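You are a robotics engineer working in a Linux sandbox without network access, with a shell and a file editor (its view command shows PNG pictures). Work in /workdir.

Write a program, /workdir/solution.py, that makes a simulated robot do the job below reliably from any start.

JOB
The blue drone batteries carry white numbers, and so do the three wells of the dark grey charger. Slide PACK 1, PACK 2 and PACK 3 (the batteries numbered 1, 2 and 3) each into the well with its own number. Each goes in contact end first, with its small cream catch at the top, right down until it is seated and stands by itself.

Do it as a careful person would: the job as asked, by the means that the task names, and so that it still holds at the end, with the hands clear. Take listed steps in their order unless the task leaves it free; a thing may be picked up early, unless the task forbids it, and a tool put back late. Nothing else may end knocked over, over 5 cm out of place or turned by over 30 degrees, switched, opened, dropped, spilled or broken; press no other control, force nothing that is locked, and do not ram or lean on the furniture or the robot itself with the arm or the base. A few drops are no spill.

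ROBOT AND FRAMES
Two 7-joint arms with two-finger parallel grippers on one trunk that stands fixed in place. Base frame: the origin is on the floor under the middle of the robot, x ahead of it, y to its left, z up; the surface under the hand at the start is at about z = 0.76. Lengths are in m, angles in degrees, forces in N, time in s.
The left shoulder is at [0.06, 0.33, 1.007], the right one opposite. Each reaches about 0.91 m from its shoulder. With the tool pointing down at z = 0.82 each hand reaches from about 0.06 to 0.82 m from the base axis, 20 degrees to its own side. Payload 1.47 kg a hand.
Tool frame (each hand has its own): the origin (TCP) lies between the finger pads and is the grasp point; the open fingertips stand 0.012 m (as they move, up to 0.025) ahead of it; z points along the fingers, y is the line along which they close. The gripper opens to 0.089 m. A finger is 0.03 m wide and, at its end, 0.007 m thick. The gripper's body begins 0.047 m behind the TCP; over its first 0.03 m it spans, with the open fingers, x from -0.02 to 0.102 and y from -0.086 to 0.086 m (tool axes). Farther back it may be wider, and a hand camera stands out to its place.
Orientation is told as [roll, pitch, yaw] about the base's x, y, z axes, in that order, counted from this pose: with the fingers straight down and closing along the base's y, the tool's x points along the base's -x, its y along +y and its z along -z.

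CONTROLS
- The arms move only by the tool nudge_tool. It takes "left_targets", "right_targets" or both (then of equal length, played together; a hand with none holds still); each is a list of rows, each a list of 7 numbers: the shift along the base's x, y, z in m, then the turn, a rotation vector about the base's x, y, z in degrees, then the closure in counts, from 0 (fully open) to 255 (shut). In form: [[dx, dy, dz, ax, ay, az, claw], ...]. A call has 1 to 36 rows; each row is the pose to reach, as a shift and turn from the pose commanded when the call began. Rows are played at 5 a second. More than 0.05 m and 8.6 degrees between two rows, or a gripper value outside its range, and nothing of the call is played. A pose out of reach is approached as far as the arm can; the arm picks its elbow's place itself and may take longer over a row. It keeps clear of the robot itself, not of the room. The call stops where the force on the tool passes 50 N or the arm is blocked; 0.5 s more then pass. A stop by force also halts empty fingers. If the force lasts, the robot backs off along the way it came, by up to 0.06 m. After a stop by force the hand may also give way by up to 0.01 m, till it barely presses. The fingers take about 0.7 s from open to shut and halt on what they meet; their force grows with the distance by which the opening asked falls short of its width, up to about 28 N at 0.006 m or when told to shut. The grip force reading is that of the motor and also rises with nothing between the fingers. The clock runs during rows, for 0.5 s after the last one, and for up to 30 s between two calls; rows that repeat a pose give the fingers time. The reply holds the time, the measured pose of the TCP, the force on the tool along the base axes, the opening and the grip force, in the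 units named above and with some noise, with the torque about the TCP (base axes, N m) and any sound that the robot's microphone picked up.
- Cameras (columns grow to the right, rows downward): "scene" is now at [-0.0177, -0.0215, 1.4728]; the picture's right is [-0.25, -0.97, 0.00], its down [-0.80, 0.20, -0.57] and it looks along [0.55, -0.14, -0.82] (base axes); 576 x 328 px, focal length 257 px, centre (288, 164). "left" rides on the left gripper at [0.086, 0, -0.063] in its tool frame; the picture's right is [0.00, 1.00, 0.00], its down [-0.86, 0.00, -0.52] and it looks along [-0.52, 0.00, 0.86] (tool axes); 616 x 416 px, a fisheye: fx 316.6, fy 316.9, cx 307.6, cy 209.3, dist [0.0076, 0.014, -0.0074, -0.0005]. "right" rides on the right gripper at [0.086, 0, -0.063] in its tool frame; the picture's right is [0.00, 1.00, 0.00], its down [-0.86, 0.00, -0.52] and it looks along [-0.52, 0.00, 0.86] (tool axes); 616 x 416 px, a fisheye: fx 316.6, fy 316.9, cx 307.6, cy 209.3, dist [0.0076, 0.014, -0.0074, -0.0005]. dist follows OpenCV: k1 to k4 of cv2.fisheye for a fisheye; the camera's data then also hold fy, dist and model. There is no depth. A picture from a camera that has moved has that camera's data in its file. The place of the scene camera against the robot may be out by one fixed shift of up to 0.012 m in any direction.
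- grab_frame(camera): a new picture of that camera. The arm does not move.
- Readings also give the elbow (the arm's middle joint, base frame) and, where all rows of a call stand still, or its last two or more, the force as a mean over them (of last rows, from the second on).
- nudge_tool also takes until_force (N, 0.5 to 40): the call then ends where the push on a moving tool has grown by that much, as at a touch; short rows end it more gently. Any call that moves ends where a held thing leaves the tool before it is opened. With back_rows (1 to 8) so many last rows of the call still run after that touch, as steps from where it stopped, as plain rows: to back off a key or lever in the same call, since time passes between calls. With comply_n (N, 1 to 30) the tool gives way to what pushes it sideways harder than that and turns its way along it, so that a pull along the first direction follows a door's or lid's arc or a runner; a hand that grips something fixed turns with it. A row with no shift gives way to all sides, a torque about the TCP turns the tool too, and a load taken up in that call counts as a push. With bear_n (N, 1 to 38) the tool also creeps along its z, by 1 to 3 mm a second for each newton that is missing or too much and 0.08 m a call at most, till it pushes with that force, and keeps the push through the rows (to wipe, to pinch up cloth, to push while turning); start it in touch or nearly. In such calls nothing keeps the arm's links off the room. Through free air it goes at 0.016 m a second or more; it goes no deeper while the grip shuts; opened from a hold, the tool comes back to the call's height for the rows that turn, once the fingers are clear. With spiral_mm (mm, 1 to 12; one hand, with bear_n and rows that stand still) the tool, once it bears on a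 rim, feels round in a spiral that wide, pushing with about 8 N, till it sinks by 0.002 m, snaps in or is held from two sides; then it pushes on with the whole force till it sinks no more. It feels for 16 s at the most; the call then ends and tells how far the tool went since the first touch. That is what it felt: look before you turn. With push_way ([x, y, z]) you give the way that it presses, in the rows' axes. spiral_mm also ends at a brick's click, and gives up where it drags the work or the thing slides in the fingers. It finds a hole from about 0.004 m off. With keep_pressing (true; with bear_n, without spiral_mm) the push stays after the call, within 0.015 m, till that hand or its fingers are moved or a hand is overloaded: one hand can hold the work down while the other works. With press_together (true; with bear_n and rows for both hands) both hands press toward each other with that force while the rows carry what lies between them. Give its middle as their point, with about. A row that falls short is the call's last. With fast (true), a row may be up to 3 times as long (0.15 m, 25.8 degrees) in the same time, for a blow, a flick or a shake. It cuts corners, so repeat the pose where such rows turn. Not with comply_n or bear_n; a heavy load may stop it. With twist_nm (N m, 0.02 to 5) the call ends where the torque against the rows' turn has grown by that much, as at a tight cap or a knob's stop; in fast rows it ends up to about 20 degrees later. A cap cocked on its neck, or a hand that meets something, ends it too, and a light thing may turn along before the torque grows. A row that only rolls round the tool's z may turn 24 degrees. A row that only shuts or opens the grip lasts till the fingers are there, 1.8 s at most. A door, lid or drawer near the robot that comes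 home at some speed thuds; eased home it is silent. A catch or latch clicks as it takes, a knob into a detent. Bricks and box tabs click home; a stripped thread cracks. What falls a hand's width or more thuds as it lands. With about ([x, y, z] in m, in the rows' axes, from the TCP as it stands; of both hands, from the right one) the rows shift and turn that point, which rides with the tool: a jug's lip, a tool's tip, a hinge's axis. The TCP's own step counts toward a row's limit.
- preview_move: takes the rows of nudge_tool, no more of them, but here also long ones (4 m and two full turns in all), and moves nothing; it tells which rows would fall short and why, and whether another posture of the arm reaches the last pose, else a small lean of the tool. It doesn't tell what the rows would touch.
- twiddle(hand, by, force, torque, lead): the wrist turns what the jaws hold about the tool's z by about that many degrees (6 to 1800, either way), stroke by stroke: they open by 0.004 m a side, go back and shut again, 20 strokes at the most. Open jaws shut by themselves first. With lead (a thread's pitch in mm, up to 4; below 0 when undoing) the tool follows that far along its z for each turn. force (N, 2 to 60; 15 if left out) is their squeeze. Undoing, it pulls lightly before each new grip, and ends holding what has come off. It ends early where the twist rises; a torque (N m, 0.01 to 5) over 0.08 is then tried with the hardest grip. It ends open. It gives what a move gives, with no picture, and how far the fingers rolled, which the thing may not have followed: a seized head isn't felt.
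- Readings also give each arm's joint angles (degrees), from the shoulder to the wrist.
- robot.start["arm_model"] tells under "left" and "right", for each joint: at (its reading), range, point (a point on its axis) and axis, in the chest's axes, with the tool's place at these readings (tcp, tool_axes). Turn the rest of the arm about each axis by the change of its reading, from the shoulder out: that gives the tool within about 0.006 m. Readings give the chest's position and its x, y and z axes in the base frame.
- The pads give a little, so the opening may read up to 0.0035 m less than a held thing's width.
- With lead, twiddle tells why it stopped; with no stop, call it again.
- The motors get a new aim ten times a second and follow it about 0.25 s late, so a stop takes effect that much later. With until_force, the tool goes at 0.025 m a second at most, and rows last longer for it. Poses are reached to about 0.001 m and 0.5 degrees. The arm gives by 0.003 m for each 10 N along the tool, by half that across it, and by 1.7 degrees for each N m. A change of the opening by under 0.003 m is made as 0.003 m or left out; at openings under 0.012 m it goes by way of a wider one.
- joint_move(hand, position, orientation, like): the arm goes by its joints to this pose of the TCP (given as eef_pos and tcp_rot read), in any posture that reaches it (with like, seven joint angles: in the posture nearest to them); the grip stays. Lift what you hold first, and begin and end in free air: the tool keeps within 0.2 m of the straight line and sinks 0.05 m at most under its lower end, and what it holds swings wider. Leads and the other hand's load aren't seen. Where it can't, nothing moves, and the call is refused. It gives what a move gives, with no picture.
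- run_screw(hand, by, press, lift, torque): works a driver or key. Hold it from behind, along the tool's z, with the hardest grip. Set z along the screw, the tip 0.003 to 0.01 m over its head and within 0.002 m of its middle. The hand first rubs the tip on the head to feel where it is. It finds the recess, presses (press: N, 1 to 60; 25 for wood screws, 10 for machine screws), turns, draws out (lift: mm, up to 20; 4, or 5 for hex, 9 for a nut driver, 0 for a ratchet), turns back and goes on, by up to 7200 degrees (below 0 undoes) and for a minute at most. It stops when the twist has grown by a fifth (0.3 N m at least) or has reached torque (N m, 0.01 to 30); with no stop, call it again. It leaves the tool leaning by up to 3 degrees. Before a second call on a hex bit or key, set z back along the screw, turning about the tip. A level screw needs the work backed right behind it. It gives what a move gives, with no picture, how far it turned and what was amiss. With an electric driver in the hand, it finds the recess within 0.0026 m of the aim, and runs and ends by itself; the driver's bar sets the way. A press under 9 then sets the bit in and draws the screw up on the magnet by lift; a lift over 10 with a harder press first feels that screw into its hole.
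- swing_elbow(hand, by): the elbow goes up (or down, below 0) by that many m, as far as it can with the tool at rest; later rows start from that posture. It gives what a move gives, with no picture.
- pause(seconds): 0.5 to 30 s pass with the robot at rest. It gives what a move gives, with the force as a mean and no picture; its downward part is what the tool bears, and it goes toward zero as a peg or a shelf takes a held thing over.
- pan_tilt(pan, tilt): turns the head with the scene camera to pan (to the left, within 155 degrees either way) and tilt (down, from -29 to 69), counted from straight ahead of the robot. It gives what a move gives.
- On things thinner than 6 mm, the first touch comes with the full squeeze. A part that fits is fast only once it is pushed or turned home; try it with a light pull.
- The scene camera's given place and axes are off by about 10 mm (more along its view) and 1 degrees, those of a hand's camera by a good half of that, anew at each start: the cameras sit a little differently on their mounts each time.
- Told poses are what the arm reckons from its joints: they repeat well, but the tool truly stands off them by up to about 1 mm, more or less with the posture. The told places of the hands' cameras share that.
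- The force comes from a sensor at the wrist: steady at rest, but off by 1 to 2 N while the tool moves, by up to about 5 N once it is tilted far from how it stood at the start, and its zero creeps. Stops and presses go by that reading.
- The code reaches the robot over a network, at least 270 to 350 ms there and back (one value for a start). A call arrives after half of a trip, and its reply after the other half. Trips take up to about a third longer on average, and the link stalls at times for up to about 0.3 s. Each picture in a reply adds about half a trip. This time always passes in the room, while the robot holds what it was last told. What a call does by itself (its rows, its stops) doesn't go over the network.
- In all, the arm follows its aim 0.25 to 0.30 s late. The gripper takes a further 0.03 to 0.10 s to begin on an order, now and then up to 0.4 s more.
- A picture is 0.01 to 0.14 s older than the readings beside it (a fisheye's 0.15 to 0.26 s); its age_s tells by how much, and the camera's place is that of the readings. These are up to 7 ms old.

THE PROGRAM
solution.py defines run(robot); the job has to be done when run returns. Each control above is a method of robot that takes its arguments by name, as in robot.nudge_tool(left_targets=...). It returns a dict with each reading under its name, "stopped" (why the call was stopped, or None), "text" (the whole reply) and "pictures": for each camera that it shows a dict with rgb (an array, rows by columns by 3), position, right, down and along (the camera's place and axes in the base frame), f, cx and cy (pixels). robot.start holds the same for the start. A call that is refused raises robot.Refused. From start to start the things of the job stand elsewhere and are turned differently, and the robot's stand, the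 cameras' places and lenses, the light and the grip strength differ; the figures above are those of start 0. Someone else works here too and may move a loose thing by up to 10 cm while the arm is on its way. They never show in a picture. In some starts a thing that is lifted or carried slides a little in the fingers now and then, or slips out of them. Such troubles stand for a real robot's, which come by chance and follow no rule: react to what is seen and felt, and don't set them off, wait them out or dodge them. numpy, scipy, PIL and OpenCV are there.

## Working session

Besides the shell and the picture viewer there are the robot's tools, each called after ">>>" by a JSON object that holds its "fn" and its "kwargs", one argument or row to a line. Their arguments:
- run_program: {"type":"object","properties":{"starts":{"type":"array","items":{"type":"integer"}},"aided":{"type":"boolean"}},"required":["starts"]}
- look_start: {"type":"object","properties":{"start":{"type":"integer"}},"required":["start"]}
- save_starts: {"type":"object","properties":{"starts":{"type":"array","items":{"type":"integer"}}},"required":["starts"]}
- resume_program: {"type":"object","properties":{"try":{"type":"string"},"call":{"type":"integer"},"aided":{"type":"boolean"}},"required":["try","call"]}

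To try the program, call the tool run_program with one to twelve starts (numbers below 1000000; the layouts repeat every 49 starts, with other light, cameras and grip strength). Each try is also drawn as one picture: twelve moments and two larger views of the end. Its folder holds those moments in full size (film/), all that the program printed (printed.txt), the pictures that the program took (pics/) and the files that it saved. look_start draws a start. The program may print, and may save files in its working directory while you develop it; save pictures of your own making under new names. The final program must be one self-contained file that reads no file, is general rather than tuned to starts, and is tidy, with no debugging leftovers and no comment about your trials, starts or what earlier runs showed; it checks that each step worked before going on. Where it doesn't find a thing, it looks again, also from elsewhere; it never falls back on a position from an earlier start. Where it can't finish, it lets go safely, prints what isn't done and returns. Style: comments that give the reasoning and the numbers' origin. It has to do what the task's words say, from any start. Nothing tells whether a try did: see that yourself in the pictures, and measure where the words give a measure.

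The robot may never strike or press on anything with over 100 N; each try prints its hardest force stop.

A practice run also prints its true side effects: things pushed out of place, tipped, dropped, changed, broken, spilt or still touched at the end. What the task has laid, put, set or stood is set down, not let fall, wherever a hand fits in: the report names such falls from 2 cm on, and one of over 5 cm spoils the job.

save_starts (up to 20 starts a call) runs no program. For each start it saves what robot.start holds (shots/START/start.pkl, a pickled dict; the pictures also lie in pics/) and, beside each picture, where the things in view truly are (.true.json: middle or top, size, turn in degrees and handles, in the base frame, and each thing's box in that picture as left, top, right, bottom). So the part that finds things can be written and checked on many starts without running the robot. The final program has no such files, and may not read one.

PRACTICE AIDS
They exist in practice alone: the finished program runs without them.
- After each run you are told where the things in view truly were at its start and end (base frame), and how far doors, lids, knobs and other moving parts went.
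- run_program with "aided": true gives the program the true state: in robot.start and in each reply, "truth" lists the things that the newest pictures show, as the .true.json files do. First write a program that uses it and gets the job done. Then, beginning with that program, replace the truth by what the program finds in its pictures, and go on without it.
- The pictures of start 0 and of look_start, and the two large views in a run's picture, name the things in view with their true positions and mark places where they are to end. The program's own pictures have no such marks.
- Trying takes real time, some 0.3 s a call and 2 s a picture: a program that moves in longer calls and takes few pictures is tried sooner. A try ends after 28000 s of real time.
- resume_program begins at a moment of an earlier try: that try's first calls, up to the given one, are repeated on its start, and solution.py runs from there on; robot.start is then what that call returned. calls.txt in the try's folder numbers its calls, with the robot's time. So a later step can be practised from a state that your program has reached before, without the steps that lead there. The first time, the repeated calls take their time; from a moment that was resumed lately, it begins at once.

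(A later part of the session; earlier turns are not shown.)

>>> {"fn": "run_program", "kwargs": {
  "starts": [0,2,3,4,5,6,7,8,9,11,12,39],
  "aided": true
}}

```text
start 0: the program ran to its end; ended at 436 s after 249 calls; force stops 0; side effects: none; picture: runs/013_start0/film.png
truly, at the start (base frame, m): drone battery middle [0.696, 0.089, 0.769], turned 135.0 degrees; right charger well top [0.54, 0.122, 0.77], turned 90.0 degrees; drone battery middle [0.424, -0.456, 0.769], turned 178.0 degrees; middle charger well top [0.54, 0.07, 0.77], turned 90.0 degrees; drone battery middle [0.646, -0.264, 0.769], turned 2.0 degrees; left charger well top [0.54, 0.018, 0.77], turned 90.0 degrees; spray bottle trigger middle [0.446, 0.184, 0.985], turned to -0.0 degrees (shut 0.0, open 20.0); spray bottle middle [0.44, 0.22, 0.895], turned 100.0 degrees; battery charger plug middle [0.427, 0.06, 0.818], turned 90.0 degrees; battery charger cord middle [0.471, 0.106, 0.766]; pencil middle [0.477, 0.314, 0.849], turned 151.0 degrees; battery charger middle [0.568, 0.07, 0.779], turned 90.0 degrees; STORE button middle [0.597, 0.13, 0.784], slid to -0.0 (shut 0.0, open 0.002); CHARGE button middle [0.597, 0.092, 0.784], slid to -0.0 (shut 0.0, open 0.002); pen middle [0.425, 0.316, 0.835], turned 28.0 degrees; marker pen middle [0.447, 0.313, 0.831], turned -163.0 degrees
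truly, at the end (base frame, m): drone battery middle [0.539, 0.123, 0.807], turned 169.0 degrees; right charger well top [0.54, 0.122, 0.77], turned 90.0 degrees; drone battery middle [0.54, 0.07, 0.807], turned 29.0 degrees; middle charger well top [0.54, 0.07, 0.77], turned 90.0 degrees; drone battery middle [0.541, 0.017, 0.807], turned 28.0 degrees; left charger well top [0.54, 0.018, 0.77], turned 90.0 degrees; pencil middle [0.422, 0.346, 0.849], turned -30.0 degrees; filter case middle [0.467, -0.527, 0.776], turned -159.0 degrees; pen middle [0.45, 0.358, 0.835], turned -89.0 degrees; white paper slip middle [0.421, -0.528, 0.762], its own corners [[0.431, -0.565, 0.761], [0.428, -0.491, 0.763], [0.41, -0.492, 0.763], [0.413, -0.565, 0.761]], 100% lying open; filter case lid middle [0.437, -0.532, 0.764], turned -92.0 degrees; front right drone motor middle [0.555, -0.498, 0.808], turned to 0.0 degrees (shut 0.0, open 360.0); black usb lead middle [0.464, -0.667, 0.762]; pen middle [0.474, 0.345, 0.835], turned -151.0 degrees; small screwdriver middle [0.51, -0.594, 0.764], turned -156.0 degrees; front right drone arm middle [0.563, -0.492, 0.795], turned to 90.0 degrees (shut 0.0, open 90.0)
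truly, parts that move: spray bottle trigger turns from 0 (shut) to 20 (open) degrees: -0 at the start, -0 to -0 on the way, -0 at the end; STORE button slides from 0 (shut) to 2 (open) mm: -0 at the start, -0 to -0 on the way, -0 at the end; CHARGE button slides from 0 (shut) to 2 (open) mm: -0 at the start, -0 to -0 on the way, -0 at the end; plain right-hand rear propeller turns from 0 (shut) to 360 (open) degrees: 0 at the start, 0 to 0 on the way, 0 at the end; plain right-hand rear propeller turns from 0 (shut) to 360 (open) degrees: 0 at the start, 0 to 0 on the way, 0 at the end; rear right drone motor turns from 0 (shut) to 360 (open) degrees: 0 at the start, 0 to 0 on the way, 0 at the end; TEST button slides from 0 (shut) to 2 (open) mm: -0 at the start, -0 to -0 on the way, -0 at the end; dotted left-hand rear propeller turns from 0 (shut) to 360 (open) degrees: -0 at the start, -0 to -0 on the way, -0 at the end
battery 3: the fingers did not get round battery 3
all three batteries are seated

start 2: the program ran to its end; ended at 178 s after 95 calls; force stops 0; side effects: battery is still touched; picture: runs/013_start2/film.png
truly, at the start (base frame, m): drone battery middle [0.836, -0.084, 0.769], turned -59.0 degrees; right charger well top [0.54, 0.122, 0.77], turned 90.0 degrees; drone battery middle [0.424, -0.456, 0.769], turned 178.0 degrees; middle charger well top [0.54, 0.07, 0.77], turned 90.0 degrees; drone battery middle [0.624, -0.658, 0.769], turned -53.0 degrees; left charger well top [0.54, 0.018, 0.77], turned 90.0 degrees; pencil middle [0.422, 0.346, 0.849], turned -30.0 degrees; pen middle [0.45, 0.358, 0.835], turned -89.0 degrees; pen middle [0.474, 0.345, 0.835], turned -151.0 degrees; pencil middle [0.477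, 0.314, 0.849], turned 151.0 degrees; pen middle [0.425, 0.316, 0.835], turned 28.0 degrees; plain right-hand rear propeller middle [0.527, -0.363, 0.802], turned to 0.0 degrees (shut 0.0, open 360.0); plain right-hand rear propeller middle [0.527, -0.364, 0.8], turned to 0.0 degrees (shut 0.0, open 360.0); rear right drone motor middle [0.518, -0.38, 0.794], turned to 0.0 degrees (shut 0.0, open 360.0); plain right-hand purple-tipped propeller middle [0.431, -0.296, 0.763], turned 47.0 degrees; printed propeller packet middle [0.437, -0.295, 0.765], turned -143.0 degrees
truly, at the end (base frame, m): drone battery middle [0.836, -0.084, 0.769], turned -59.0 degrees; right charger well top [0.54, 0.122, 0.77], turned 90.0 degrees; drone battery middle [0.424, -0.456, 0.769], turned 178.0 degrees; middle charger well top [0.54, 0.07, 0.77], turned 90.0 degrees; drone battery middle [0.522, -0.81, 0.829], turned 147.0 degrees; left charger well top [0.54, 0.018, 0.77], turned 90.0 degrees; battery catch middle [0.495, -0.793, 0.838], slid to -0.0 (shut 0.0, open 0.002); black usb plug middle [0.461, -0.742, 0.764], turned -50.0 degrees; green work lamp plug middle [0.427, -0.9, 0.818], turned 90.0 degrees; pen middle [0.575, -0.87, 0.765], turned 82.0 degrees; black usb lead middle [0.464, -0.667, 0.762]; blue pry stick middle [0.546, -0.653, 0.762], turned -81.0 degrees; dusting brush middle [0.645, -0.86, 0.768], turned 93.0 degrees; green work lamp cord middle [0.453, -0.952, 0.766]; small black plug middle [0.528, -0.622, 0.762], turned 25.0 degrees; white usb plug middle [0.537, -0.599, 0.764], turned -165.0 degrees
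truly, parts that move: plain right-hand rear propeller turns from 0 (shut) to 360 (open) degrees: 0 at the start, 0 to 0 on the way, 0 at the end; plain right-hand rear propeller turns from 0 (shut) to 360 (open) degrees: 0 at the start, 0 to 0 on the way, 0 at the end; rear right drone motor turns from 0 (shut) to 360 (open) degrees: 0 at the start, 0 to 0 on the way, 0 at the end; spray bottle trigger turns from 0 (shut) to 20 (open) degrees: -0 at the start, -0 to -0 on the way, -0 at the end; STORE button slides from 0 (shut) to 2 (open) mm: -0 at the start, -0 to -0 on the way, -0 at the end; CHARGE button slides from 0 (shut) to 2 (open) mm: -0 at the start, -0 to -0 on the way, -0 at the end; TEST button slides from 0 (shut) to 2 (open) mm: -0 at the start, -0 to -0 on the way, -0 at the end; dotted left-hand rear propeller turns from 0 (shut) to 360 (open) degrees: -0 at the start, -0 to -0 on the way, -0 at the end
battery 1: no free way for the right arm
battery 1: no free way for the right arm
battery 1: no free way for the right arm
battery 1: no free way for the right arm
battery 1: no free way for the right arm
ABORTED

start 3: the program ran to its end; ended at 429 s after 232 calls; force stops 0; side effects: none; picture: runs/013_start3/film.png
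truly, at the start (base frame, m): drone battery middle [0.361, -0.239, 0.769], turned 91.0 degrees; right charger well top [0.81, -0.322, 0.77], turned -90.0 degrees; drone battery middle [0.926, 0.256, 0.769], turned -2.0 degrees; middle charger well top [0.81, -0.27, 0.77], turned -90.0 degrees; drone battery middle [0.703, 0.371, 0.769], turned -119.0 degrees; left charger well top [0.81, -0.218, 0.77], turned -90.0 degrees; lid middle [0.534, 0.095, 0.866], turned -90.0 degrees; propeller tub middle [0.534, 0.095, 0.814], turned -90.0 degrees; battery catch middle [0.527, -0.292, 0.778], slid to -0.0 (shut 0.0, open 0.002); plain right-hand front propeller middle [0.653, 0.234, 0.816], turned to -0.0 degrees (shut 0.0, open 360.0); front left drone motor middle [0.643, 0.25, 0.808], turned to -0.0 degrees (shut 0.0, open 360.0); plain right-hand front propeller middle [0.657, 0.234, 0.814], turned to -0.0 degrees (shut 0.0, open 360.0); drone battery middle [0.53, -0.26, 0.769], turned -96.0 degrees; front left drone arm middle [0.654, 0.25, 0.795], turned to 90.0 degrees (shut 0.0, open 90.0); TEST button middle [0.583, -0.145, 0.782], slid to -0.0 (shut 0.0, open 0.002); rear left drone motor middle [0.681, 0.132, 0.794], turned to -0.0 degrees (shut 0.0, open 360.0)
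truly, at the end (base frame, m): drone battery middle [0.361, -0.239, 0.769], turned 91.0 degrees; right charger well top [0.81, -0.322, 0.77], turned -90.0 degrees; drone battery middle [0.926, 0.256, 0.769], turned -2.0 degrees; middle charger well top [0.81, -0.27, 0.77], turned -90.0 degrees; drone battery middle [0.811, -0.218, 0.807], turned -153.0 degrees; left charger well top [0.81, -0.218, 0.77], turned -90.0 degrees; battery catch middle [0.959, 0.255, 0.778], slid to -0.0 (shut 0.0, open 0.002); lens filter middle [0.887, 0.312, 0.778], turned 22.0 degrees; lens filter middle [0.862, 0.303, 0.781], turned 23.0 degrees; lens filter middle [0.914, 0.322, 0.775], turned 21.0 degrees; filter case middle [0.884, 0.327, 0.776], turned 21.0 degrees; white paper slip middle [0.93, 0.328, 0.762], its own corners [[0.919, 0.365, 0.761], [0.923, 0.291, 0.763], [0.94, 0.292, 0.763], [0.937, 0.365, 0.761]], 100% lying open; white plastic sleeve middle [0.934, 0.182, 0.765], turned 45.0 degrees; filter case lid middle [0.913, 0.332, 0.764], turned 88.0 degrees; lens filter middle [0.875, 0.342, 0.779], turned 21.0 degrees; lens filter middle [0.849, 0.332, 0.783], turned 21.0 degrees
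truly, parts that move: battery catch slides from 0 (shut) to 2 (open) mm: -0 at the start, -0 to -0 on the way, -0 at the end; plain right-hand front propeller turns from 0 (shut) to 360 (open) degrees: -0 at the start, -0 to -0 on the way, -0 at the end; front left drone motor turns from 0 (shut) to 360 (open) degrees: -0 at the start, -0 to -0 on the way, -0 at the end; plain right-hand front propeller turns from 0 (shut) to 360 (open) degrees: -0 at the start, -0 to -0 on the way, -0 at the end; front left drone arm turns from 0 (shut) to 90 (open) degrees: 90 at the start, 90 to 90 on the way, 90 at the end; TEST button slides from 0 (shut) to 2 (open) mm: -0 at the start, -0 to -0 on the way, -0 at the end; rear left drone motor turns from 0 (shut) to 360 (open) degrees: -0 at the start, -0 to -0 on the way, -0 at the end; CHARGE button slides from 0 (shut) to 2 (open) mm: -0 at the start, -0 to -0 on the way, -0 at the end
battery 1: the battery left the left hand
battery 2: the fingers did not get round battery 2
battery 2: the fingers did not get round battery 2
battery 2: the fingers did not get round battery 2
battery 2: the fingers did not get round battery 2
ABORTED

start 4: the program ran to its end; ended at 527 s after 290 calls; force stops 0; side effects: none; picture: runs/013_start4/film.png
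truly, at the start (base frame, m): drone battery middle [0.831, -0.071, 0.769], turned 92.0 degrees; right charger well top [0.49, 0.022, 0.77], turned 90.0 degrees; drone battery middle [0.374, -0.556, 0.769], turned 178.0 degrees; middle charger well top [0.49, -0.03, 0.77], turned 90.0 degrees; drone battery middle [0.659, -0.443, 0.769], turned 74.0 degrees; left charger well top [0.49, -0.082, 0.77], turned 90.0 degrees; spray bottle trigger middle [0.396, 0.084, 0.985], turned to -0.0 degrees (shut 0.0, open 20.0); spray bottle middle [0.39, 0.12, 0.895], turned 100.0 degrees; battery charger plug middle [0.377, -0.04, 0.818], turned 90.0 degrees; STORE button middle [0.547, 0.03, 0.784], slid to -0.0 (shut 0.0, open 0.002); CHARGE button middle [0.547, -0.008, 0.784], slid to -0.0 (shut 0.0, open 0.002); battery charger middle [0.518, -0.03, 0.779], turned 90.0 degrees; battery charger cord middle [0.421, 0.006, 0.766]; pencil middle [0.427, 0.214, 0.849], turned 151.0 degrees; marker pen middle [0.397, 0.213, 0.831], turned -163.0 degrees; pen middle [0.375, 0.216, 0.835], turned 28.0 degrees
truly, at the end (base frame, m): drone battery middle [0.491, 0.021, 0.807], turned 169.0 degrees; right charger well top [0.49, 0.022, 0.77], turned 90.0 degrees; drone battery middle [0.491, -0.03, 0.807], turned 30.0 degrees; middle charger well top [0.49, -0.03, 0.77], turned 90.0 degrees; drone battery middle [0.491, -0.083, 0.807], turned 30.0 degrees; left charger well top [0.49, -0.082, 0.77], turned 90.0 degrees; front right drone motor middle [0.505, -0.598, 0.808], turned to 0.0 degrees (shut 0.0, open 360.0); lens filter middle [0.387, -0.622, 0.775], turned -159.0 degrees; lens filter middle [0.426, -0.642, 0.78], turned -159.0 degrees; filter case middle [0.416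, -0.628, 0.776], turned -159.0 degrees; front right drone arm middle [0.513, -0.593, 0.795], turned to 90.0 degrees (shut 0.0, open 90.0); plain right-hand rear propeller middle [0.477, -0.464, 0.802], turned to 0.0 degrees (shut 0.0, open 360.0); plain right-hand rear propeller middle [0.477, -0.464, 0.8], turned to -0.0 degrees (shut 0.0, open 360.0); white paper slip middle [0.37, -0.628, 0.762], its own corners [[0.381, -0.665, 0.761], [0.378, -0.591, 0.763], [0.36, -0.592, 0.763], [0.363, -0.666, 0.761]], 100% lying open; filter case lid middle [0.386, -0.632, 0.764], turned -92.0 degrees; rear right drone arm middle [0.491, -0.486, 0.786], turned to 52.0 degrees (shut 0.0, open 52.0)
truly, parts that move: spray bottle trigger turns from 0 (shut) to 20 (open) degrees: -0 at the start, -0 to -0 on the way, -0 at the end; STORE button slides from 0 (shut) to 2 (open) mm: -0 at the start, -0 to -0 on the way, -0 at the end; CHARGE button slides from 0 (shut) to 2 (open) mm: -0 at the start, -0 to -0 on the way, -0 at the end; plain right-hand rear propeller turns from 0 (shut) to 360 (open) degrees: 0 at the start, 0 to 0 on the way, 0 at the end; plain right-hand rear propeller turns from 0 (shut) to 360 (open) degrees: 0 at the start, 0 to 0 on the way, -0 at the end; rear right drone motor turns from 0 (shut) to 360 (open) degrees: 0 at the start, 0 to 0 on the way, -0 at the end; rear right drone arm turns from 0 (shut) to 52 (open) degrees: 52 at the start, 52 to 52 on the way, 52 at the end; battery catch slides from 0 (shut) to 2 (open) mm: -0 at the start, -0 to -0 on the way, -0 at the end
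battery 1: the fingers did not get round battery 1
battery 1: the fingers did not get round battery 1
all three batteries are seated

start 5: the program ran to its end; ended at 400 s after 228 calls; force stops 0; side effects: none; picture: runs/013_start5/film.png
truly, at the start (base frame, m): drone battery middle [0.728, 0.018, 0.769], turned -23.0 degrees; right charger well top [0.54, 0.022, 0.77], turned 90.0 degrees; drone battery middle [0.424, -0.556, 0.769], turned 178.0 degrees; middle charger well top [0.54, -0.03, 0.77], turned 90.0 degrees; drone battery middle [0.502, -0.558, 0.769], turned 174.0 degrees; left charger well top [0.54, -0.082, 0.77], turned 90.0 degrees; plain right-hand rear propeller middle [0.527, -0.463, 0.802], turned to 0.0 degrees (shut 0.0, open 360.0); plain right-hand rear propeller middle [0.527, -0.464, 0.8], turned to 0.0 degrees (shut 0.0, open 360.0); rear right drone motor middle [0.518, -0.48, 0.794], turned to 0.0 degrees (shut 0.0, open 360.0); white plastic sleeve middle [0.416, -0.482, 0.765], turned -135.0 degrees; plain right-hand green-tipped propeller middle [0.443, -0.453, 0.764], turned 43.0 degrees; plain right-hand green-tipped propeller middle [0.427, -0.462, 0.762], turned 54.0 degrees; battery catch middle [0.47, -0.554, 0.778], slid to -0.0 (shut 0.0, open 0.002); battery catch middle [0.392, -0.555, 0.778], slid to -0.0 (shut 0.0, open 0.002); rear right drone arm middle [0.541, -0.486, 0.786], turned to 52.0 degrees (shut 0.0, open 52.0); dotted left-hand green-tipped propeller middle [0.453, -0.449, 0.761], turned -139.0 degrees
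truly, at the end (base frame, m): drone battery middle [0.54, 0.022, 0.807], turned 170.0 degrees; right charger well top [0.54, 0.022, 0.77], turned 90.0 degrees; drone battery middle [0.54, -0.031, 0.807], turned 29.0 degrees; middle charger well top [0.54, -0.03, 0.77], turned 90.0 degrees; drone battery middle [0.54, -0.082, 0.807], turned 31.0 degrees; left charger well top [0.54, -0.082, 0.77], turned 90.0 degrees; lens filter middle [0.464, -0.612, 0.778], turned -158.0 degrees; lens filter middle [0.491, -0.602, 0.782], turned -159.0 degrees; front right drone motor middle [0.555, -0.598, 0.808], turned to 0.0 degrees (shut 0.0, open 360.0); filter case middle [0.467, -0.627, 0.776], turned -159.0 degrees; lens filter middle [0.502, -0.632, 0.783], turned -159.0 degrees; white paper slip middle [0.421, -0.628, 0.762], its own corners [[0.431, -0.665, 0.761], [0.428, -0.591, 0.763], [0.41, -0.592, 0.763], [0.413, -0.665, 0.761]], 100% lying open; filter case lid middle [0.437, -0.632, 0.764], turned -92.0 degrees; rear right drone motor middle [0.518, -0.48, 0.794], turned to 0.0 degrees (shut 0.0, open 360.0); plain right-hand rear propeller middle [0.527, -0.463, 0.802], turned to 0.0 degrees (shut 0.0, open 360.0); plain right-hand rear propeller middle [0.527, -0.464, 0.8], turned to 0.0 degrees (shut 0.0, open 360.0)
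truly, parts that move: plain right-hand rear propeller turns from 0 (shut) to 360 (open) degrees: 0 at the start, 0 to 0 on the way, 0 at the end; plain right-hand rear propeller turns from 0 (shut) to 360 (open) degrees: 0 at the start, 0 to 0 on the way, 0 at the end; rear right drone motor turns from 0 (shut) to 360 (open) degrees: 0 at the start, 0 to 0 on the way, 0 at the end; battery catch slides from 0 (shut) to 2 (open) mm: -0 at the start, -0 to -0 on the way, -0 at the end; rear right drone arm turns from 0 (shut) to 52 (open) degrees: 52 at the start, 52 to 52 on the way, 52 at the end; front right drone motor turns from 0 (shut) to 360 (open) degrees: 0 at the start, 0 to 0 on the way, 0 at the end; spray bottle trigger turns from 0 (shut) to 20 (open) degrees: -0 at the start, -0 to -0 on the way, -0 at the end; CHARGE button slides from 0 (shut) to 2 (open) mm: -0 at the start, -0 to -0 on the way, -0 at the end
battery 1: the second hand did not get hold of the battery
all three batteries are seated

start 6: the program ran to its end; ended at 283 s after 158 calls; force stops 0; side effects: battery is still touched; picture: runs/013_start6/film.png
truly, at the start (base frame, m): drone battery middle [0.718, 0.095, 0.769], turned 180.0 degrees; right charger well top [0.54, 0.122, 0.77], turned 90.0 degrees; drone battery middle [0.424, -0.456, 0.769], turned 178.0 degrees; middle charger well top [0.54, 0.07, 0.77], turned 90.0 degrees; drone battery middle [0.666, -0.577, 0.769], turned -43.0 degrees; left charger well top [0.54, 0.018, 0.77], turned 90.0 degrees; pencil middle [0.422, 0.346, 0.849], turned -30.0 degrees; pen middle [0.45, 0.358, 0.835], turned -89.0 degrees; pen middle [0.474, 0.345, 0.835], turned -151.0 degrees; plain right-hand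 rear propeller middle [0.527, -0.363, 0.802], turned to 0.0 degrees (shut 0.0, open 360.0); pen middle [0.425, 0.316, 0.835], turned 28.0 degrees; plain right-hand rear propeller middle [0.527, -0.364, 0.8], turned to 0.0 degrees (shut 0.0, open 360.0); pencil middle [0.477, 0.314, 0.849], turned 151.0 degrees; printed propeller packet middle [0.437, -0.295, 0.765], turned -143.0 degrees; plain right-hand purple-tipped propeller middle [0.431, -0.296, 0.763], turned 47.0 degrees; plain right-hand purple-tipped propeller middle [0.427, -0.29, 0.762], turned 42.0 degrees
truly, at the end (base frame, m): drone battery middle [0.718, 0.095, 0.769], turned 180.0 degrees; right charger well top [0.54, 0.122, 0.77], turned 90.0 degrees; drone battery middle [0.424, -0.456, 0.769], turned 178.0 degrees; middle charger well top [0.54, 0.07, 0.77], turned 90.0 degrees; drone battery middle [0.55, -0.771, 0.829], turned -23.0 degrees; left charger well top [0.54, 0.018, 0.77], turned 90.0 degrees; battery catch middle [0.58, -0.784, 0.838], slid to -0.0 (shut 0.0, open 0.002); black usb plug middle [0.461, -0.742, 0.764], turned -50.0 degrees; pen middle [0.575, -0.87, 0.765], turned 80.0 degrees; blue pry stick middle [0.546, -0.653, 0.762], turned -81.0 degrees; dusting brush middle [0.645, -0.86, 0.768], turned 93.0 degrees; black usb lead middle [0.464, -0.667, 0.762]; green work lamp plug middle [0.427, -0.9, 0.818], turned 90.0 degrees; white usb plug middle [0.537, -0.599, 0.764], turned -165.0 degrees; small screwdriver middle [0.51, -0.594, 0.764], turned -156.0 degrees; yaw stick middle [0.755, -0.774, 0.81], turned to -0.0 degrees (shut 0.0, open 25.0)
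truly, parts that move: plain right-hand rear propeller turns from 0 (shut) to 360 (open) degrees: 0 at the start, 0 to 0 on the way, 0 at the end; plain right-hand rear propeller turns from 0 (shut) to 360 (open) degrees: 0 at the start, 0 to 0 on the way, 0 at the end; rear right drone motor turns from 0 (shut) to 360 (open) degrees: 0 at the start, 0 to 0 on the way, 0 at the end; spray bottle trigger turns from 0 (shut) to 20 (open) degrees: -0 at the start, -0 to -0 on the way, -0 at the end; STORE button slides from 0 (shut) to 2 (open) mm: -0 at the start, -0 to -0 on the way, -0 at the end; CHARGE button slides from 0 (shut) to 2 (open) mm: -0 at the start, -0 to -0 on the way, -0 at the end; TEST button slides from 0 (shut) to 2 (open) mm: -0 at the start, -0 to -0 on the way, -0 at the end; dotted left-hand rear propeller turns from 0 (shut) to 360 (open) degrees: -0 at the start, -0 to -0 on the way, -0 at the end
battery 1: the battery left the right hand
battery 1: battery 1 no longer lies as it did
battery 1: the fingers did not get round battery 1
battery 1: no free way for the right arm
battery 1: no free way for the right arm
ABORTED

start 7: the program ran to its end; ended at 575 s after 364 calls; force stops 0; side effects: drone arm front left was changed; picture: runs/013_start7/film.png
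truly, at the start (base frame, m): drone battery middle [0.901, -0.24, 0.769], turned -147.0 degrees; right charger well top [0.59, 0.022, 0.77], turned 90.0 degrees; drone battery middle [0.474, -0.556, 0.769], turned 178.0 degrees; middle charger well top [0.59, -0.03, 0.77], turned 90.0 degrees; drone battery middle [0.766, -0.579, 0.769], turned 151.0 degrees; left charger well top [0.59, -0.082, 0.77], turned 90.0 degrees; spray bottle trigger middle [0.496, 0.084, 0.985], turned to -0.0 degrees (shut 0.0, open 20.0); battery charger plug middle [0.477, -0.04, 0.818], turned 90.0 degrees; spray bottle middle [0.49, 0.12, 0.895], turned 100.0 degrees; plain right-hand purple-tipped propeller middle [0.481, -0.396, 0.763], turned 47.0 degrees; plain right-hand purple-tipped propeller middle [0.477, -0.39, 0.762], turned 42.0 degrees; printed propeller packet middle [0.486, -0.395, 0.765], turned -143.0 degrees; dotted left-hand purple-tipped propeller middle [0.485, -0.405, 0.762], turned -137.0 degrees; plain right-hand rear propeller middle [0.577, -0.464, 0.802], turned to -0.0 degrees (shut 0.0, open 360.0); plain right-hand rear propeller middle [0.577, -0.464, 0.8], turned to 0.0 degrees (shut 0.0, open 360.0); plain right-hand green-tipped propeller middle [0.493, -0.453, 0.764], turned 43.0 degrees
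truly, at the end (base frame, m): drone battery middle [0.901, -0.24, 0.769], turned -147.0 degrees; right charger well top [0.59, 0.022, 0.77], turned 90.0 degrees; middle charger well top [0.59, -0.03, 0.77], turned 90.0 degrees; drone battery middle [0.766, -0.583, 0.769], turned 152.0 degrees; left charger well top [0.59, -0.082, 0.77], turned 90.0 degrees; mug middle [0.76, -0.278, 0.807], turned 180.0 degrees; battery catch middle [0.874, -0.258, 0.778], slid to -0.0 (shut 0.0, open 0.002); TEST button middle [0.817, -0.155, 0.782], slid to -0.0 (shut 0.0, open 0.002); lid middle [0.866, -0.395, 0.866], turned 90.0 degrees; battery tester middle [0.78, -0.166, 0.779], turned 82.0 degrees; propeller tub middle [0.866, -0.395, 0.814], turned 90.0 degrees; screw dish middle [0.64, -0.2, 0.775], turned 90.0 degrees; drone battery middle [0.87, -0.04, 0.769], turned 84.0 degrees; dotted left-hand rear propeller middle [0.718, -0.455, 0.802], turned to -0.6 degrees (shut 0.0, open 360.0); dotted left-hand rear propeller middle [0.718, -0.456, 0.8], turned to -1.3 degrees (shut 0.0, open 360.0); rear left drone motor middle [0.734, -0.466, 0.794], turned to -0.5 degrees (shut 0.0, open 360.0)
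truly, parts that move: spray bottle trigger turns from 0 (shut) to 20 (open) degrees: -0 at the start, -0 to -0 on the way, -0 at the end; plain right-hand rear propeller turns from 0 (shut) to 360 (open) degrees: -0 at the start, -0 to -0 on the way, -0 at the end; plain right-hand rear propeller turns from 0 (shut) to 360 (open) degrees: 0 at the start, 0 to 0 on the way, 0 at the end; rear right drone motor turns from 0 (shut) to 360 (open) degrees: -0 at the start, -2 to -0 on the way, -2 at the end; battery catch slides from 0 (shut) to 2 (open) mm: -0 at the start, -0 to -0 on the way, -0 at the end; CHARGE button slides from 0 (shut) to 2 (open) mm: -0 at the start, -0 to -0 on the way, -0 at the end; STORE button slides from 0 (shut) to 2 (open) mm: -0 at the start, -0 to -0 on the way, -0 at the end; TEST button slides from 0 (shut) to 2 (open) mm: -0 at the start, -0 to -0 on the way, -0 at the end
battery 1: the fingers did not get round battery 1
battery 1: battery 1 is not where it was looked for
battery 1: battery 1 is not where it was looked for
battery 1: battery 1 is not where it was looked for
battery 1: battery 1 is not where it was looked for
ABORTED

start 8: the program ran to its end; ended at 579 s after 339 calls; force stops 0; side effects: prop sleeve was pushed out of place; picture: runs/013_start8/film.png
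truly, at the start (base frame, m): drone battery middle [0.685, 0.004, 0.769], turned -108.0 degrees; right charger well top [0.54, 0.072, 0.77], turned 90.0 degrees; drone battery middle [0.424, -0.506, 0.769], turned 178.0 degrees; middle charger well top [0.54, 0.02, 0.77], turned 90.0 degrees; drone battery middle [0.733, -0.552, 0.769], turned -171.0 degrees; left charger well top [0.54, -0.032, 0.77], turned 90.0 degrees; spray bottle trigger middle [0.446, 0.134, 0.985], turned to -0.0 degrees (shut 0.0, open 20.0); spray bottle middle [0.44, 0.17, 0.895], turned 100.0 degrees; STORE button middle [0.597, 0.08, 0.784], slid to -0.0 (shut 0.0, open 0.002); plain right-hand rear propeller middle [0.527, -0.413, 0.802], turned to 0.0 degrees (shut 0.0, open 360.0); plain right-hand rear propeller middle [0.527, -0.414, 0.8], turned to 0.0 degrees (shut 0.0, open 360.0); rear right drone motor middle [0.518, -0.43, 0.794], turned to 0.0 degrees (shut 0.0, open 360.0); CHARGE button middle [0.597, 0.042, 0.784], slid to -0.0 (shut 0.0, open 0.002); pencil middle [0.477, 0.264, 0.849], turned 151.0 degrees; rear right drone arm middle [0.541, -0.436, 0.786], turned to 52.0 degrees (shut 0.0, open 52.0); battery charger middle [0.568, 0.02, 0.779], turned 90.0 degrees
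truly, at the end (base frame, m): drone battery middle [0.54, 0.073, 0.807], turned 169.0 degrees; right charger well top [0.54, 0.072, 0.77], turned 90.0 degrees; drone battery middle [0.54, 0.02, 0.807], turned 29.0 degrees; middle charger well top [0.54, 0.02, 0.77], turned 90.0 degrees; drone battery middle [0.54, -0.032, 0.807], turned 32.0 degrees; left charger well top [0.54, -0.032, 0.77], turned 90.0 degrees; front right drone motor middle [0.556, -0.548, 0.808], turned to 0.0 degrees (shut 0.0, open 360.0); rear right drone motor middle [0.521, -0.429, 0.794], turned to 1.5 degrees (shut 0.0, open 360.0); plain right-hand rear propeller middle [0.53, -0.412, 0.802], turned to -0.2 degrees (shut 0.0, open 360.0); lens filter middle [0.437, -0.572, 0.775], turned -159.0 degrees; plain right-hand rear propeller middle [0.53, -0.413, 0.8], turned to 1.8 degrees (shut 0.0, open 360.0); front right drone arm middle [0.564, -0.542, 0.795], turned to 90.0 degrees (shut 0.0, open 90.0); filter case middle [0.467, -0.577, 0.776], turned -159.0 degrees; rear right drone arm middle [0.544, -0.435, 0.786], turned to 52.0 degrees (shut 0.0, open 52.0); white paper slip middle [0.421, -0.578, 0.762], its own corners [[0.431, -0.615, 0.761], [0.428, -0.541, 0.763], [0.41, -0.542, 0.763], [0.413, -0.615, 0.761]], 100% lying open; filter case lid middle [0.437, -0.582, 0.764], turned -92.0 degrees
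truly, parts that move: spray bottle trigger turns from 0 (shut) to 20 (open) degrees: -0 at the start, -0 to -0 on the way, -0 at the end; STORE button slides from 0 (shut) to 2 (open) mm: -0 at the start, -0 to -0 on the way, -0 at the end; plain right-hand rear propeller turns from 0 (shut) to 360 (open) degrees: 0 at the start, 0 to 0 on the way, 0 at the end; plain right-hand rear propeller turns from 0 (shut) to 360 (open) degrees: 0 at the start, 0 to 0 on the way, 0 at the end; rear right drone motor turns from 0 (shut) to 360 (open) degrees: 0 at the start, 0 to 1.5 on the way, 1.5 at the end; CHARGE button slides from 0 (shut) to 2 (open) mm: -0 at the start, -0 to -0 on the way, -0 at the end; rear right drone arm turns from 0 (shut) to 52 (open) degrees: 52 at the start, 52 to 52 on the way, 52 at the end; front right drone motor turns from 0 (shut) to 360 (open) degrees: 0 at the start, 0 to 0 on the way, 0 at the end
battery 1: battery 1 is not where it was looked for
battery 1: the battery left the right hand
battery 1: battery 1 has swung in the fingers, or does not go into its well
battery 2: the battery left the right hand
all three batteries are seated

start 9: the program ran to its end; ended at 454 s after 252 calls; force stops 0; side effects: none; picture: runs/013_start9/film.png
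truly, at the start (base frame, m): drone battery middle [0.828, -0.26, 0.769], turned -127.0 degrees; right charger well top [0.54, 0.022, 0.77], turned 90.0 degrees; drone battery middle [0.424, -0.556, 0.769], turned 178.0 degrees; middle charger well top [0.54, -0.03, 0.77], turned 90.0 degrees; drone battery middle [0.502, -0.558, 0.769], turned 174.0 degrees; left charger well top [0.54, -0.082, 0.77], turned 90.0 degrees; spray bottle trigger middle [0.446, 0.084, 0.985], turned to -0.0 degrees (shut 0.0, open 20.0); spray bottle middle [0.44, 0.12, 0.895], turned 100.0 degrees; battery charger plug middle [0.427, -0.04, 0.818], turned 90.0 degrees; battery charger cord middle [0.471, 0.006, 0.766]; battery charger middle [0.569, -0.03, 0.779], turned 90.0 degrees; pencil middle [0.477, 0.214, 0.849], turned 151.0 degrees; CHARGE button middle [0.597, -0.008, 0.784], slid to -0.0 (shut 0.0, open 0.002); STORE button middle [0.597, 0.03, 0.784], slid to -0.0 (shut 0.0, open 0.002); pen middle [0.425, 0.216, 0.835], turned 28.0 degrees; marker pen middle [0.447, 0.213, 0.831], turned -163.0 degrees
truly, at the end (base frame, m): drone battery middle [0.828, -0.26, 0.769], turned -127.0 degrees; right charger well top [0.54, 0.022, 0.77], turned 90.0 degrees; drone battery middle [0.54, -0.03, 0.807], turned 30.0 degrees; middle charger well top [0.54, -0.03, 0.77], turned 90.0 degrees; drone battery middle [0.541, -0.083, 0.807], turned 30.0 degrees; left charger well top [0.54, -0.082, 0.77], turned 90.0 degrees; mug middle [0.71, -0.278, 0.807], turned -180.0 degrees; lid middle [0.816, -0.395, 0.866], turned 90.0 degrees; battery catch middle [0.809, -0.286, 0.778], slid to -0.0 (shut 0.0, open 0.002); propeller tub middle [0.816, -0.395, 0.814], turned 90.0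 degrees; TEST button middle [0.767, -0.155, 0.782], slid to -0.0 (shut 0.0, open 0.002); battery tester middle [0.73, -0.166, 0.779], turned 82.0 degrees; rear left drone motor middle [0.669, -0.432, 0.794], turned to -0.0 degrees (shut 0.0, open 360.0); dotted left-hand rear propeller middle [0.652, -0.424, 0.802], turned to -0.0 degrees (shut 0.0, open 360.0); dotted left-hand rear propeller middle [0.652, -0.424, 0.8], turned to -0.0 degrees (shut 0.0, open 360.0); screw dish middle [0.59, -0.2, 0.775], turned 90.0 degrees
truly, parts that move: spray bottle trigger turns from 0 (shut) to 20 (open) degrees: -0 at the start, -0 to -0 on the way, -0 at the end; CHARGE button slides from 0 (shut) to 2 (open) mm: -0 at the start, -0 to -0 on the way, -0 at the end; STORE button slides from 0 (shut) to 2 (open) mm: -0 at the start, -0 to -0 on the way, -0 at the end; battery catch slides from 0 (shut) to 2 (open) mm: -0 at the start, -0 to -0 on the way, -0 at the end; plain right-hand rear propeller turns from 0 (shut) to 360 (open) degrees: 0 at the start, 0 to 0 on the way, 0 at the end; plain right-hand rear propeller turns from 0 (shut) to 360 (open) degrees: 0 at the start, 0 to 0 on the way, 0 at the end; rear right drone motor turns from 0 (shut) to 360 (open) degrees: 0 at the start, 0 to 0 on the way, 0 at the end; plain right-hand rear propeller turns from 0 (shut) to 360 (open) degrees: 0 at the start, 0 to 0 on the way, 0 at the end
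battery 2: the battery left the right hand
battery 2: the fingers did not get round battery 2
battery 2: the left arm does not get to its place
battery 3: no hand can get at battery 3
battery 3: no hand can get at battery 3
ABORTED

start 11: the program ran to its end; ended at 284 s after 157 calls; force stops 0; side effects: battery is still touched; picture: runs/013_start11/film.png
truly, at the start (base frame, m): drone battery middle [0.745, 0.409, 0.769], turned 113.0 degrees; right charger well top [0.543, 0.079, 0.77], turned 135.0 degrees; drone battery middle [0.87, -0.412, 0.769], turned -137.0 degrees; middle charger well top [0.58, 0.042, 0.77], turned 135.0 degrees; drone battery middle [0.835, -0.151, 0.769], turned 124.0 degrees; left charger well top [0.617, 0.006, 0.77], turned 135.0 degrees; spray bottle trigger middle [0.433, 0.057, 0.985], turned to -0.0 degrees (shut 0.0, open 20.0); battery charger plug middle [0.507, -0.045, 0.818], turned 135.0 degrees; spray bottle middle [0.403, 0.078, 0.895], turned 145.0 degrees; battery charger cord middle [0.506, 0.019, 0.766]; black phone middle [0.672, -0.233, 0.764], turned -132.0 degrees; pen middle [0.324, 0.135, 0.835], turned 73.0 degrees; kitchen scale tare button middle [0.605, 0.443, 0.779], slid to -0.0 (shut 0.0, open 0.002); battery charger middle [0.6, 0.063, 0.779], turned 135.0 degrees; marker pen middle [0.343, 0.149, 0.831], turned -118.0 degrees; pencil middle [0.301, 0.154, 0.849], turned 15.0 degrees
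truly, at the end (base frame, m): drone battery middle [0.745, 0.409, 0.769], turned 113.0 degrees; right charger well top [0.543, 0.079, 0.77], turned 135.0 degrees; drone battery middle [0.87, -0.411, 0.829], turned -137.0 degrees; middle charger well top [0.58, 0.042, 0.77], turned 135.0 degrees; drone battery middle [0.618, 0.005, 0.807], turned 73.0 degrees; left charger well top [0.617, 0.006, 0.77], turned 135.0 degrees; battery catch middle [0.846, -0.433, 0.837], slid to -0.0 (shut 0.0, open 0.002); lens filter middle [0.937, -0.423, 0.778], turned -113.0 degrees; lens filter middle [0.926, -0.449, 0.775], turned -114.0 degrees; lens filter middle [0.949, -0.397, 0.782], turned -114.0 degrees; filter case middle [0.95, -0.432, 0.776], turned -114.0 degrees; white paper slip middle [0.918, -0.465, 0.762], its own corners [[0.952, -0.483, 0.761], [0.897, -0.434, 0.763], [0.885, -0.447, 0.763], [0.939, -0.497, 0.761]], 100% lying open; white plastic sleeve middle [0.811, -0.365, 0.765], turned -90.0 degrees; filter case lid middle [0.932, -0.457, 0.764], turned -47.0 degrees; lens filter middle [0.968, -0.436, 0.78], turned -114.0 degrees; lens filter middle [0.956, -0.462, 0.776], turned -114.0 degrees
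truly, parts that move: spray bottle trigger turns from 0 (shut) to 20 (open) degrees: -0 at the start, -0 to -0 on the way, -0 at the end; kitchen scale tare button slides from 0 (shut) to 2 (open) mm: -0 at the start, -0 to -0 on the way, -0 at the end; CHARGE button slides from 0 (shut) to 2 (open) mm: -0 at the start, -0 to -0 on the way, -0 at the end; STORE button slides from 0 (shut) to 2 (open) mm: -0 at the start, -0 to -0 on the way, -0 at the end; TEST button slides from 0 (shut) to 2 (open) mm: -0 at the start, -0 to -0 on the way, -0 at the end; plain right-hand rear propeller turns from 0 (shut) to 360 (open) degrees: 0 at the start, 0 to 0 on the way, 0 at the end; plain right-hand rear propeller turns from 0 (shut) to 360 (open) degrees: 0 at the start, 0 to 0 on the way, 0 at the end; battery catch slides from 0 (shut) to 2 (open) mm: -0 at the start, -0 to -0 on the way, -0 at the end
battery 1: no room to set the battery down
battery 1: the battery left the right hand
battery 2: no room to set the battery down
battery 2: no room to set the battery down
battery 2: no room to set the battery down
ABORTED

start 12: the program ran to its end; ended at 212 s after 117 calls; force stops 0; side effects: battery is still touched; picture: runs/013_start12/film.png
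truly, at the start (base frame, m): drone battery middle [0.825, -0.039, 0.769], turned 72.0 degrees; right charger well top [0.44, -0.028, 0.77], turned 90.0 degrees; drone battery middle [0.324, -0.606, 0.769], turned 178.0 degrees; middle charger well top [0.44, -0.08, 0.77], turned 90.0 degrees; drone battery middle [0.402, -0.608, 0.769], turned 174.0 degrees; left charger well top [0.44, -0.132, 0.77], turned 90.0 degrees; plain right-hand rear propeller middle [0.427, -0.514, 0.802], turned to 0.0 degrees (shut 0.0, open 360.0); plain right-hand rear propeller middle [0.427, -0.514, 0.8], turned to 0.0 degrees (shut 0.0, open 360.0); rear right drone arm middle [0.441, -0.536, 0.786], turned to 52.0 degrees (shut 0.0, open 52.0); front right drone motor middle [0.455, -0.648, 0.808], turned to 0.0 degrees (shut 0.0, open 360.0); pen middle [0.351, 0.208, 0.835], turned -89.0 degrees; drone battery flap middle [0.497, -0.52, 0.779], turned to -0.0 degrees (shut 0.0, open 115.0); battery catch middle [0.37, -0.605, 0.778], slid to -0.0 (shut 0.0, open 0.002); pen middle [0.374, 0.195, 0.835], turned -151.0 degrees; dotted left-hand rear propeller middle [0.552, -0.474, 0.802], turned to -0.0 degrees (shut 0.0, open 360.0); screw sachet middle [0.415, -0.477, 0.763], turned -88.0 degrees
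truly, at the end (base frame, m): drone battery middle [0.825, -0.039, 0.769], turned 72.0 degrees; drone battery middle [0.324, -0.606, 0.769], turned 178.0 degrees; middle charger well top [0.44, -0.08, 0.77], turned 90.0 degrees; drone battery middle [0.397, -0.305, 0.867], turned 119.0 degrees; left charger well top [0.44, -0.132, 0.77], turned 90.0 degrees; battery catch middle [0.388, -0.3, 0.899], slid to -0.0 (shut 0.0, open 0.002); propeller screw middle [0.476, -0.245, 0.769], turned -115.0 degrees; black phone middle [0.31, -0.34, 0.764], turned -177.0 degrees; screw dish middle [0.49, -0.25, 0.775], turned 90.0 degrees; propeller screw middle [0.502, -0.238, 0.769], turned 115.0 degrees; printed propeller packet middle [0.336, -0.445, 0.765], turned -143.0 degrees; plain right-hand purple-tipped propeller middle [0.327, -0.44, 0.762], turned 42.0 degrees; plain right-hand purple-tipped propeller middle [0.331, -0.446, 0.763], turned 47.0 degrees; dotted left-hand purple-tipped propeller middle [0.335, -0.455, 0.762], turned -137.0 degrees; dotted left-hand green-tipped propeller middle [0.375, -0.459, 0.761], turned 36.0 degrees; dotted left-hand green-tipped propeller middle [0.387, -0.465, 0.761], turned 28.0 degrees
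truly, parts that move: plain right-hand rear propeller turns from 0 (shut) to 360 (open) degrees: 0 at the start, 0 to 0 on the way, 0 at the end; plain right-hand rear propeller turns from 0 (shut) to 360 (open) degrees: 0 at the start, 0 to 0 on the way, 0 at the end; rear right drone arm turns from 0 (shut) to 52 (open) degrees: 52 at the start, 52 to 52 on the way, 52 at the end; front right drone motor turns from 0 (shut) to 360 (open) degrees: 0 at the start, 0 to 0 on the way, -0 at the end; drone battery flap turns from 0 (shut) to 115 (open) degrees: -0 at the start, -0 to -0 on the way, -0 at the end; battery catch slides from 0 (shut) to 2 (open) mm: -0 at the start, -0 to -0 on the way, -0 at the end; dotted left-hand rear propeller turns from 0 (shut) to 360 (open) degrees: -0 at the start, -0 to -0 on the way, -0 at the end; front right drone arm turns from 0 (shut) to 90 (open) degrees: 90 at the start, 90 to 90 on the way, 90 at the end
battery 1: battery 1 no longer lies as it did
battery 1: no free way for the left arm
battery 1: no free way for the left arm
battery 1: no free way for the left arm
battery 1: no free way for the left arm
ABORTED

start 39: the program ran to its end; ended at 479 s after 300 calls; force stops 0; side effects: none; picture: runs/013_start39/film.png
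truly, at the start (base frame, m): drone battery middle [0.407, -0.137, 0.769], turned 119.0 degrees; right charger well top [0.81, -0.122, 0.77], turned -90.0 degrees; drone battery middle [0.765, 0.295, 0.769], turned 176.0 degrees; middle charger well top [0.81, -0.07, 0.77], turned -90.0 degrees; drone battery middle [0.612, 0.425, 0.769], turned -5.0 degrees; left charger well top [0.81, -0.018, 0.77], turned -90.0 degrees; lid middle [0.534, 0.295, 0.866], turned -90.0 degrees; battery catch middle [0.391, -0.109, 0.778], slid to -0.0 (shut 0.0, open 0.002); propeller tub middle [0.534, 0.295, 0.814], turned -90.0 degrees; drone battery middle [0.53, -0.06, 0.769], turned -96.0 degrees; mug middle [0.64, 0.178, 0.807], turned 0.0 degrees; TEST button middle [0.583, 0.055, 0.782], slid to -0.0 (shut 0.0, open 0.002); kitchen scale tare button middle [0.509, -0.335, 0.779], slid to -0.0 (shut 0.0, open 0.002); kitchen scale middle [0.595, -0.28, 0.769], turned -90.0 degrees; rear left drone motor middle [0.681, 0.332, 0.794], turned to -0.0 degrees (shut 0.0, open 360.0); battery tester middle [0.62, 0.066, 0.779], turned -98.0 degrees
truly, at the end (base frame, m): drone battery middle [0.407, -0.137, 0.769], turned 119.0 degrees; right charger well top [0.81, -0.122, 0.77], turned -90.0 degrees; drone battery middle [0.765, 0.295, 0.769], turned 176.0 degrees; middle charger well top [0.81, -0.07, 0.77], turned -90.0 degrees; drone battery middle [0.612, 0.425, 0.769], turned -5.0 degrees; left charger well top [0.81, -0.018, 0.77], turned -90.0 degrees; battery catch middle [0.391, -0.109, 0.778], slid to -0.0 (shut 0.0, open 0.002); drone battery middle [0.53, -0.06, 0.769], turned -96.0 degrees; TEST button middle [0.583, 0.055, 0.782], slid to -0.0 (shut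 0.0, open 0.002); kitchen scale tare button middle [0.509, -0.335, 0.779], slid to -0.0 (shut 0.0, open 0.002); kitchen scale middle [0.595, -0.28, 0.769], turned -90.0 degrees; battery tester middle [0.62, 0.066, 0.779], turned -98.0 degrees; CHARGE button middle [0.753, -0.092, 0.784], slid to -0.0 (shut 0.0, open 0.002); STORE button middle [0.753, -0.13, 0.784], slid to -0.0 (shut 0.0, open 0.002); mug middle [0.64, 0.178, 0.807], turned 0.0 degrees; battery charger middle [0.781, -0.07, 0.779], turned -90.0 degrees
truly, parts that move: battery catch slides from 0 (shut) to 2 (open) mm: -0 at the start, -0 to -0 on the way, -0 at the end; TEST button slides from 0 (shut) to 2 (open) mm: -0 at the start, -0 to -0 on the way, -0 at the end; kitchen scale tare button slides from 0 (shut) to 2 (open) mm: -0 at the start, -0 to -0 on the way, -0 at the end; rear left drone motor turns from 0 (shut) to 360 (open) degrees: -0 at the start, -0 to -0 on the way, -0 at the end; STORE button slides from 0 (shut) to 2 (open) mm: -0 at the start, -0 to -0 on the way, -0 at the end; CHARGE button slides from 0 (shut) to 2 (open) mm: -0 at the start, -0 to -0 on the way, -0 at the end; plain right-hand front propeller turns from 0 (shut) to 360 (open) degrees: -0 at the start, -0 to -0 on the way, -0 at the end; dotted left-hand rear propeller turns from 0 (shut) to 360 (open) degrees: -0 at the start, -0 to -0 on the way, -0 at the end
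battery 1: battery 1 is not where it was looked for
battery 1: battery 1 is not where it was looked for
battery 1: battery 1 is not where it was looked for
battery 1: battery 1 is not where it was looked for
battery 1: battery 1 is not where it was looked for
ABORTED
```

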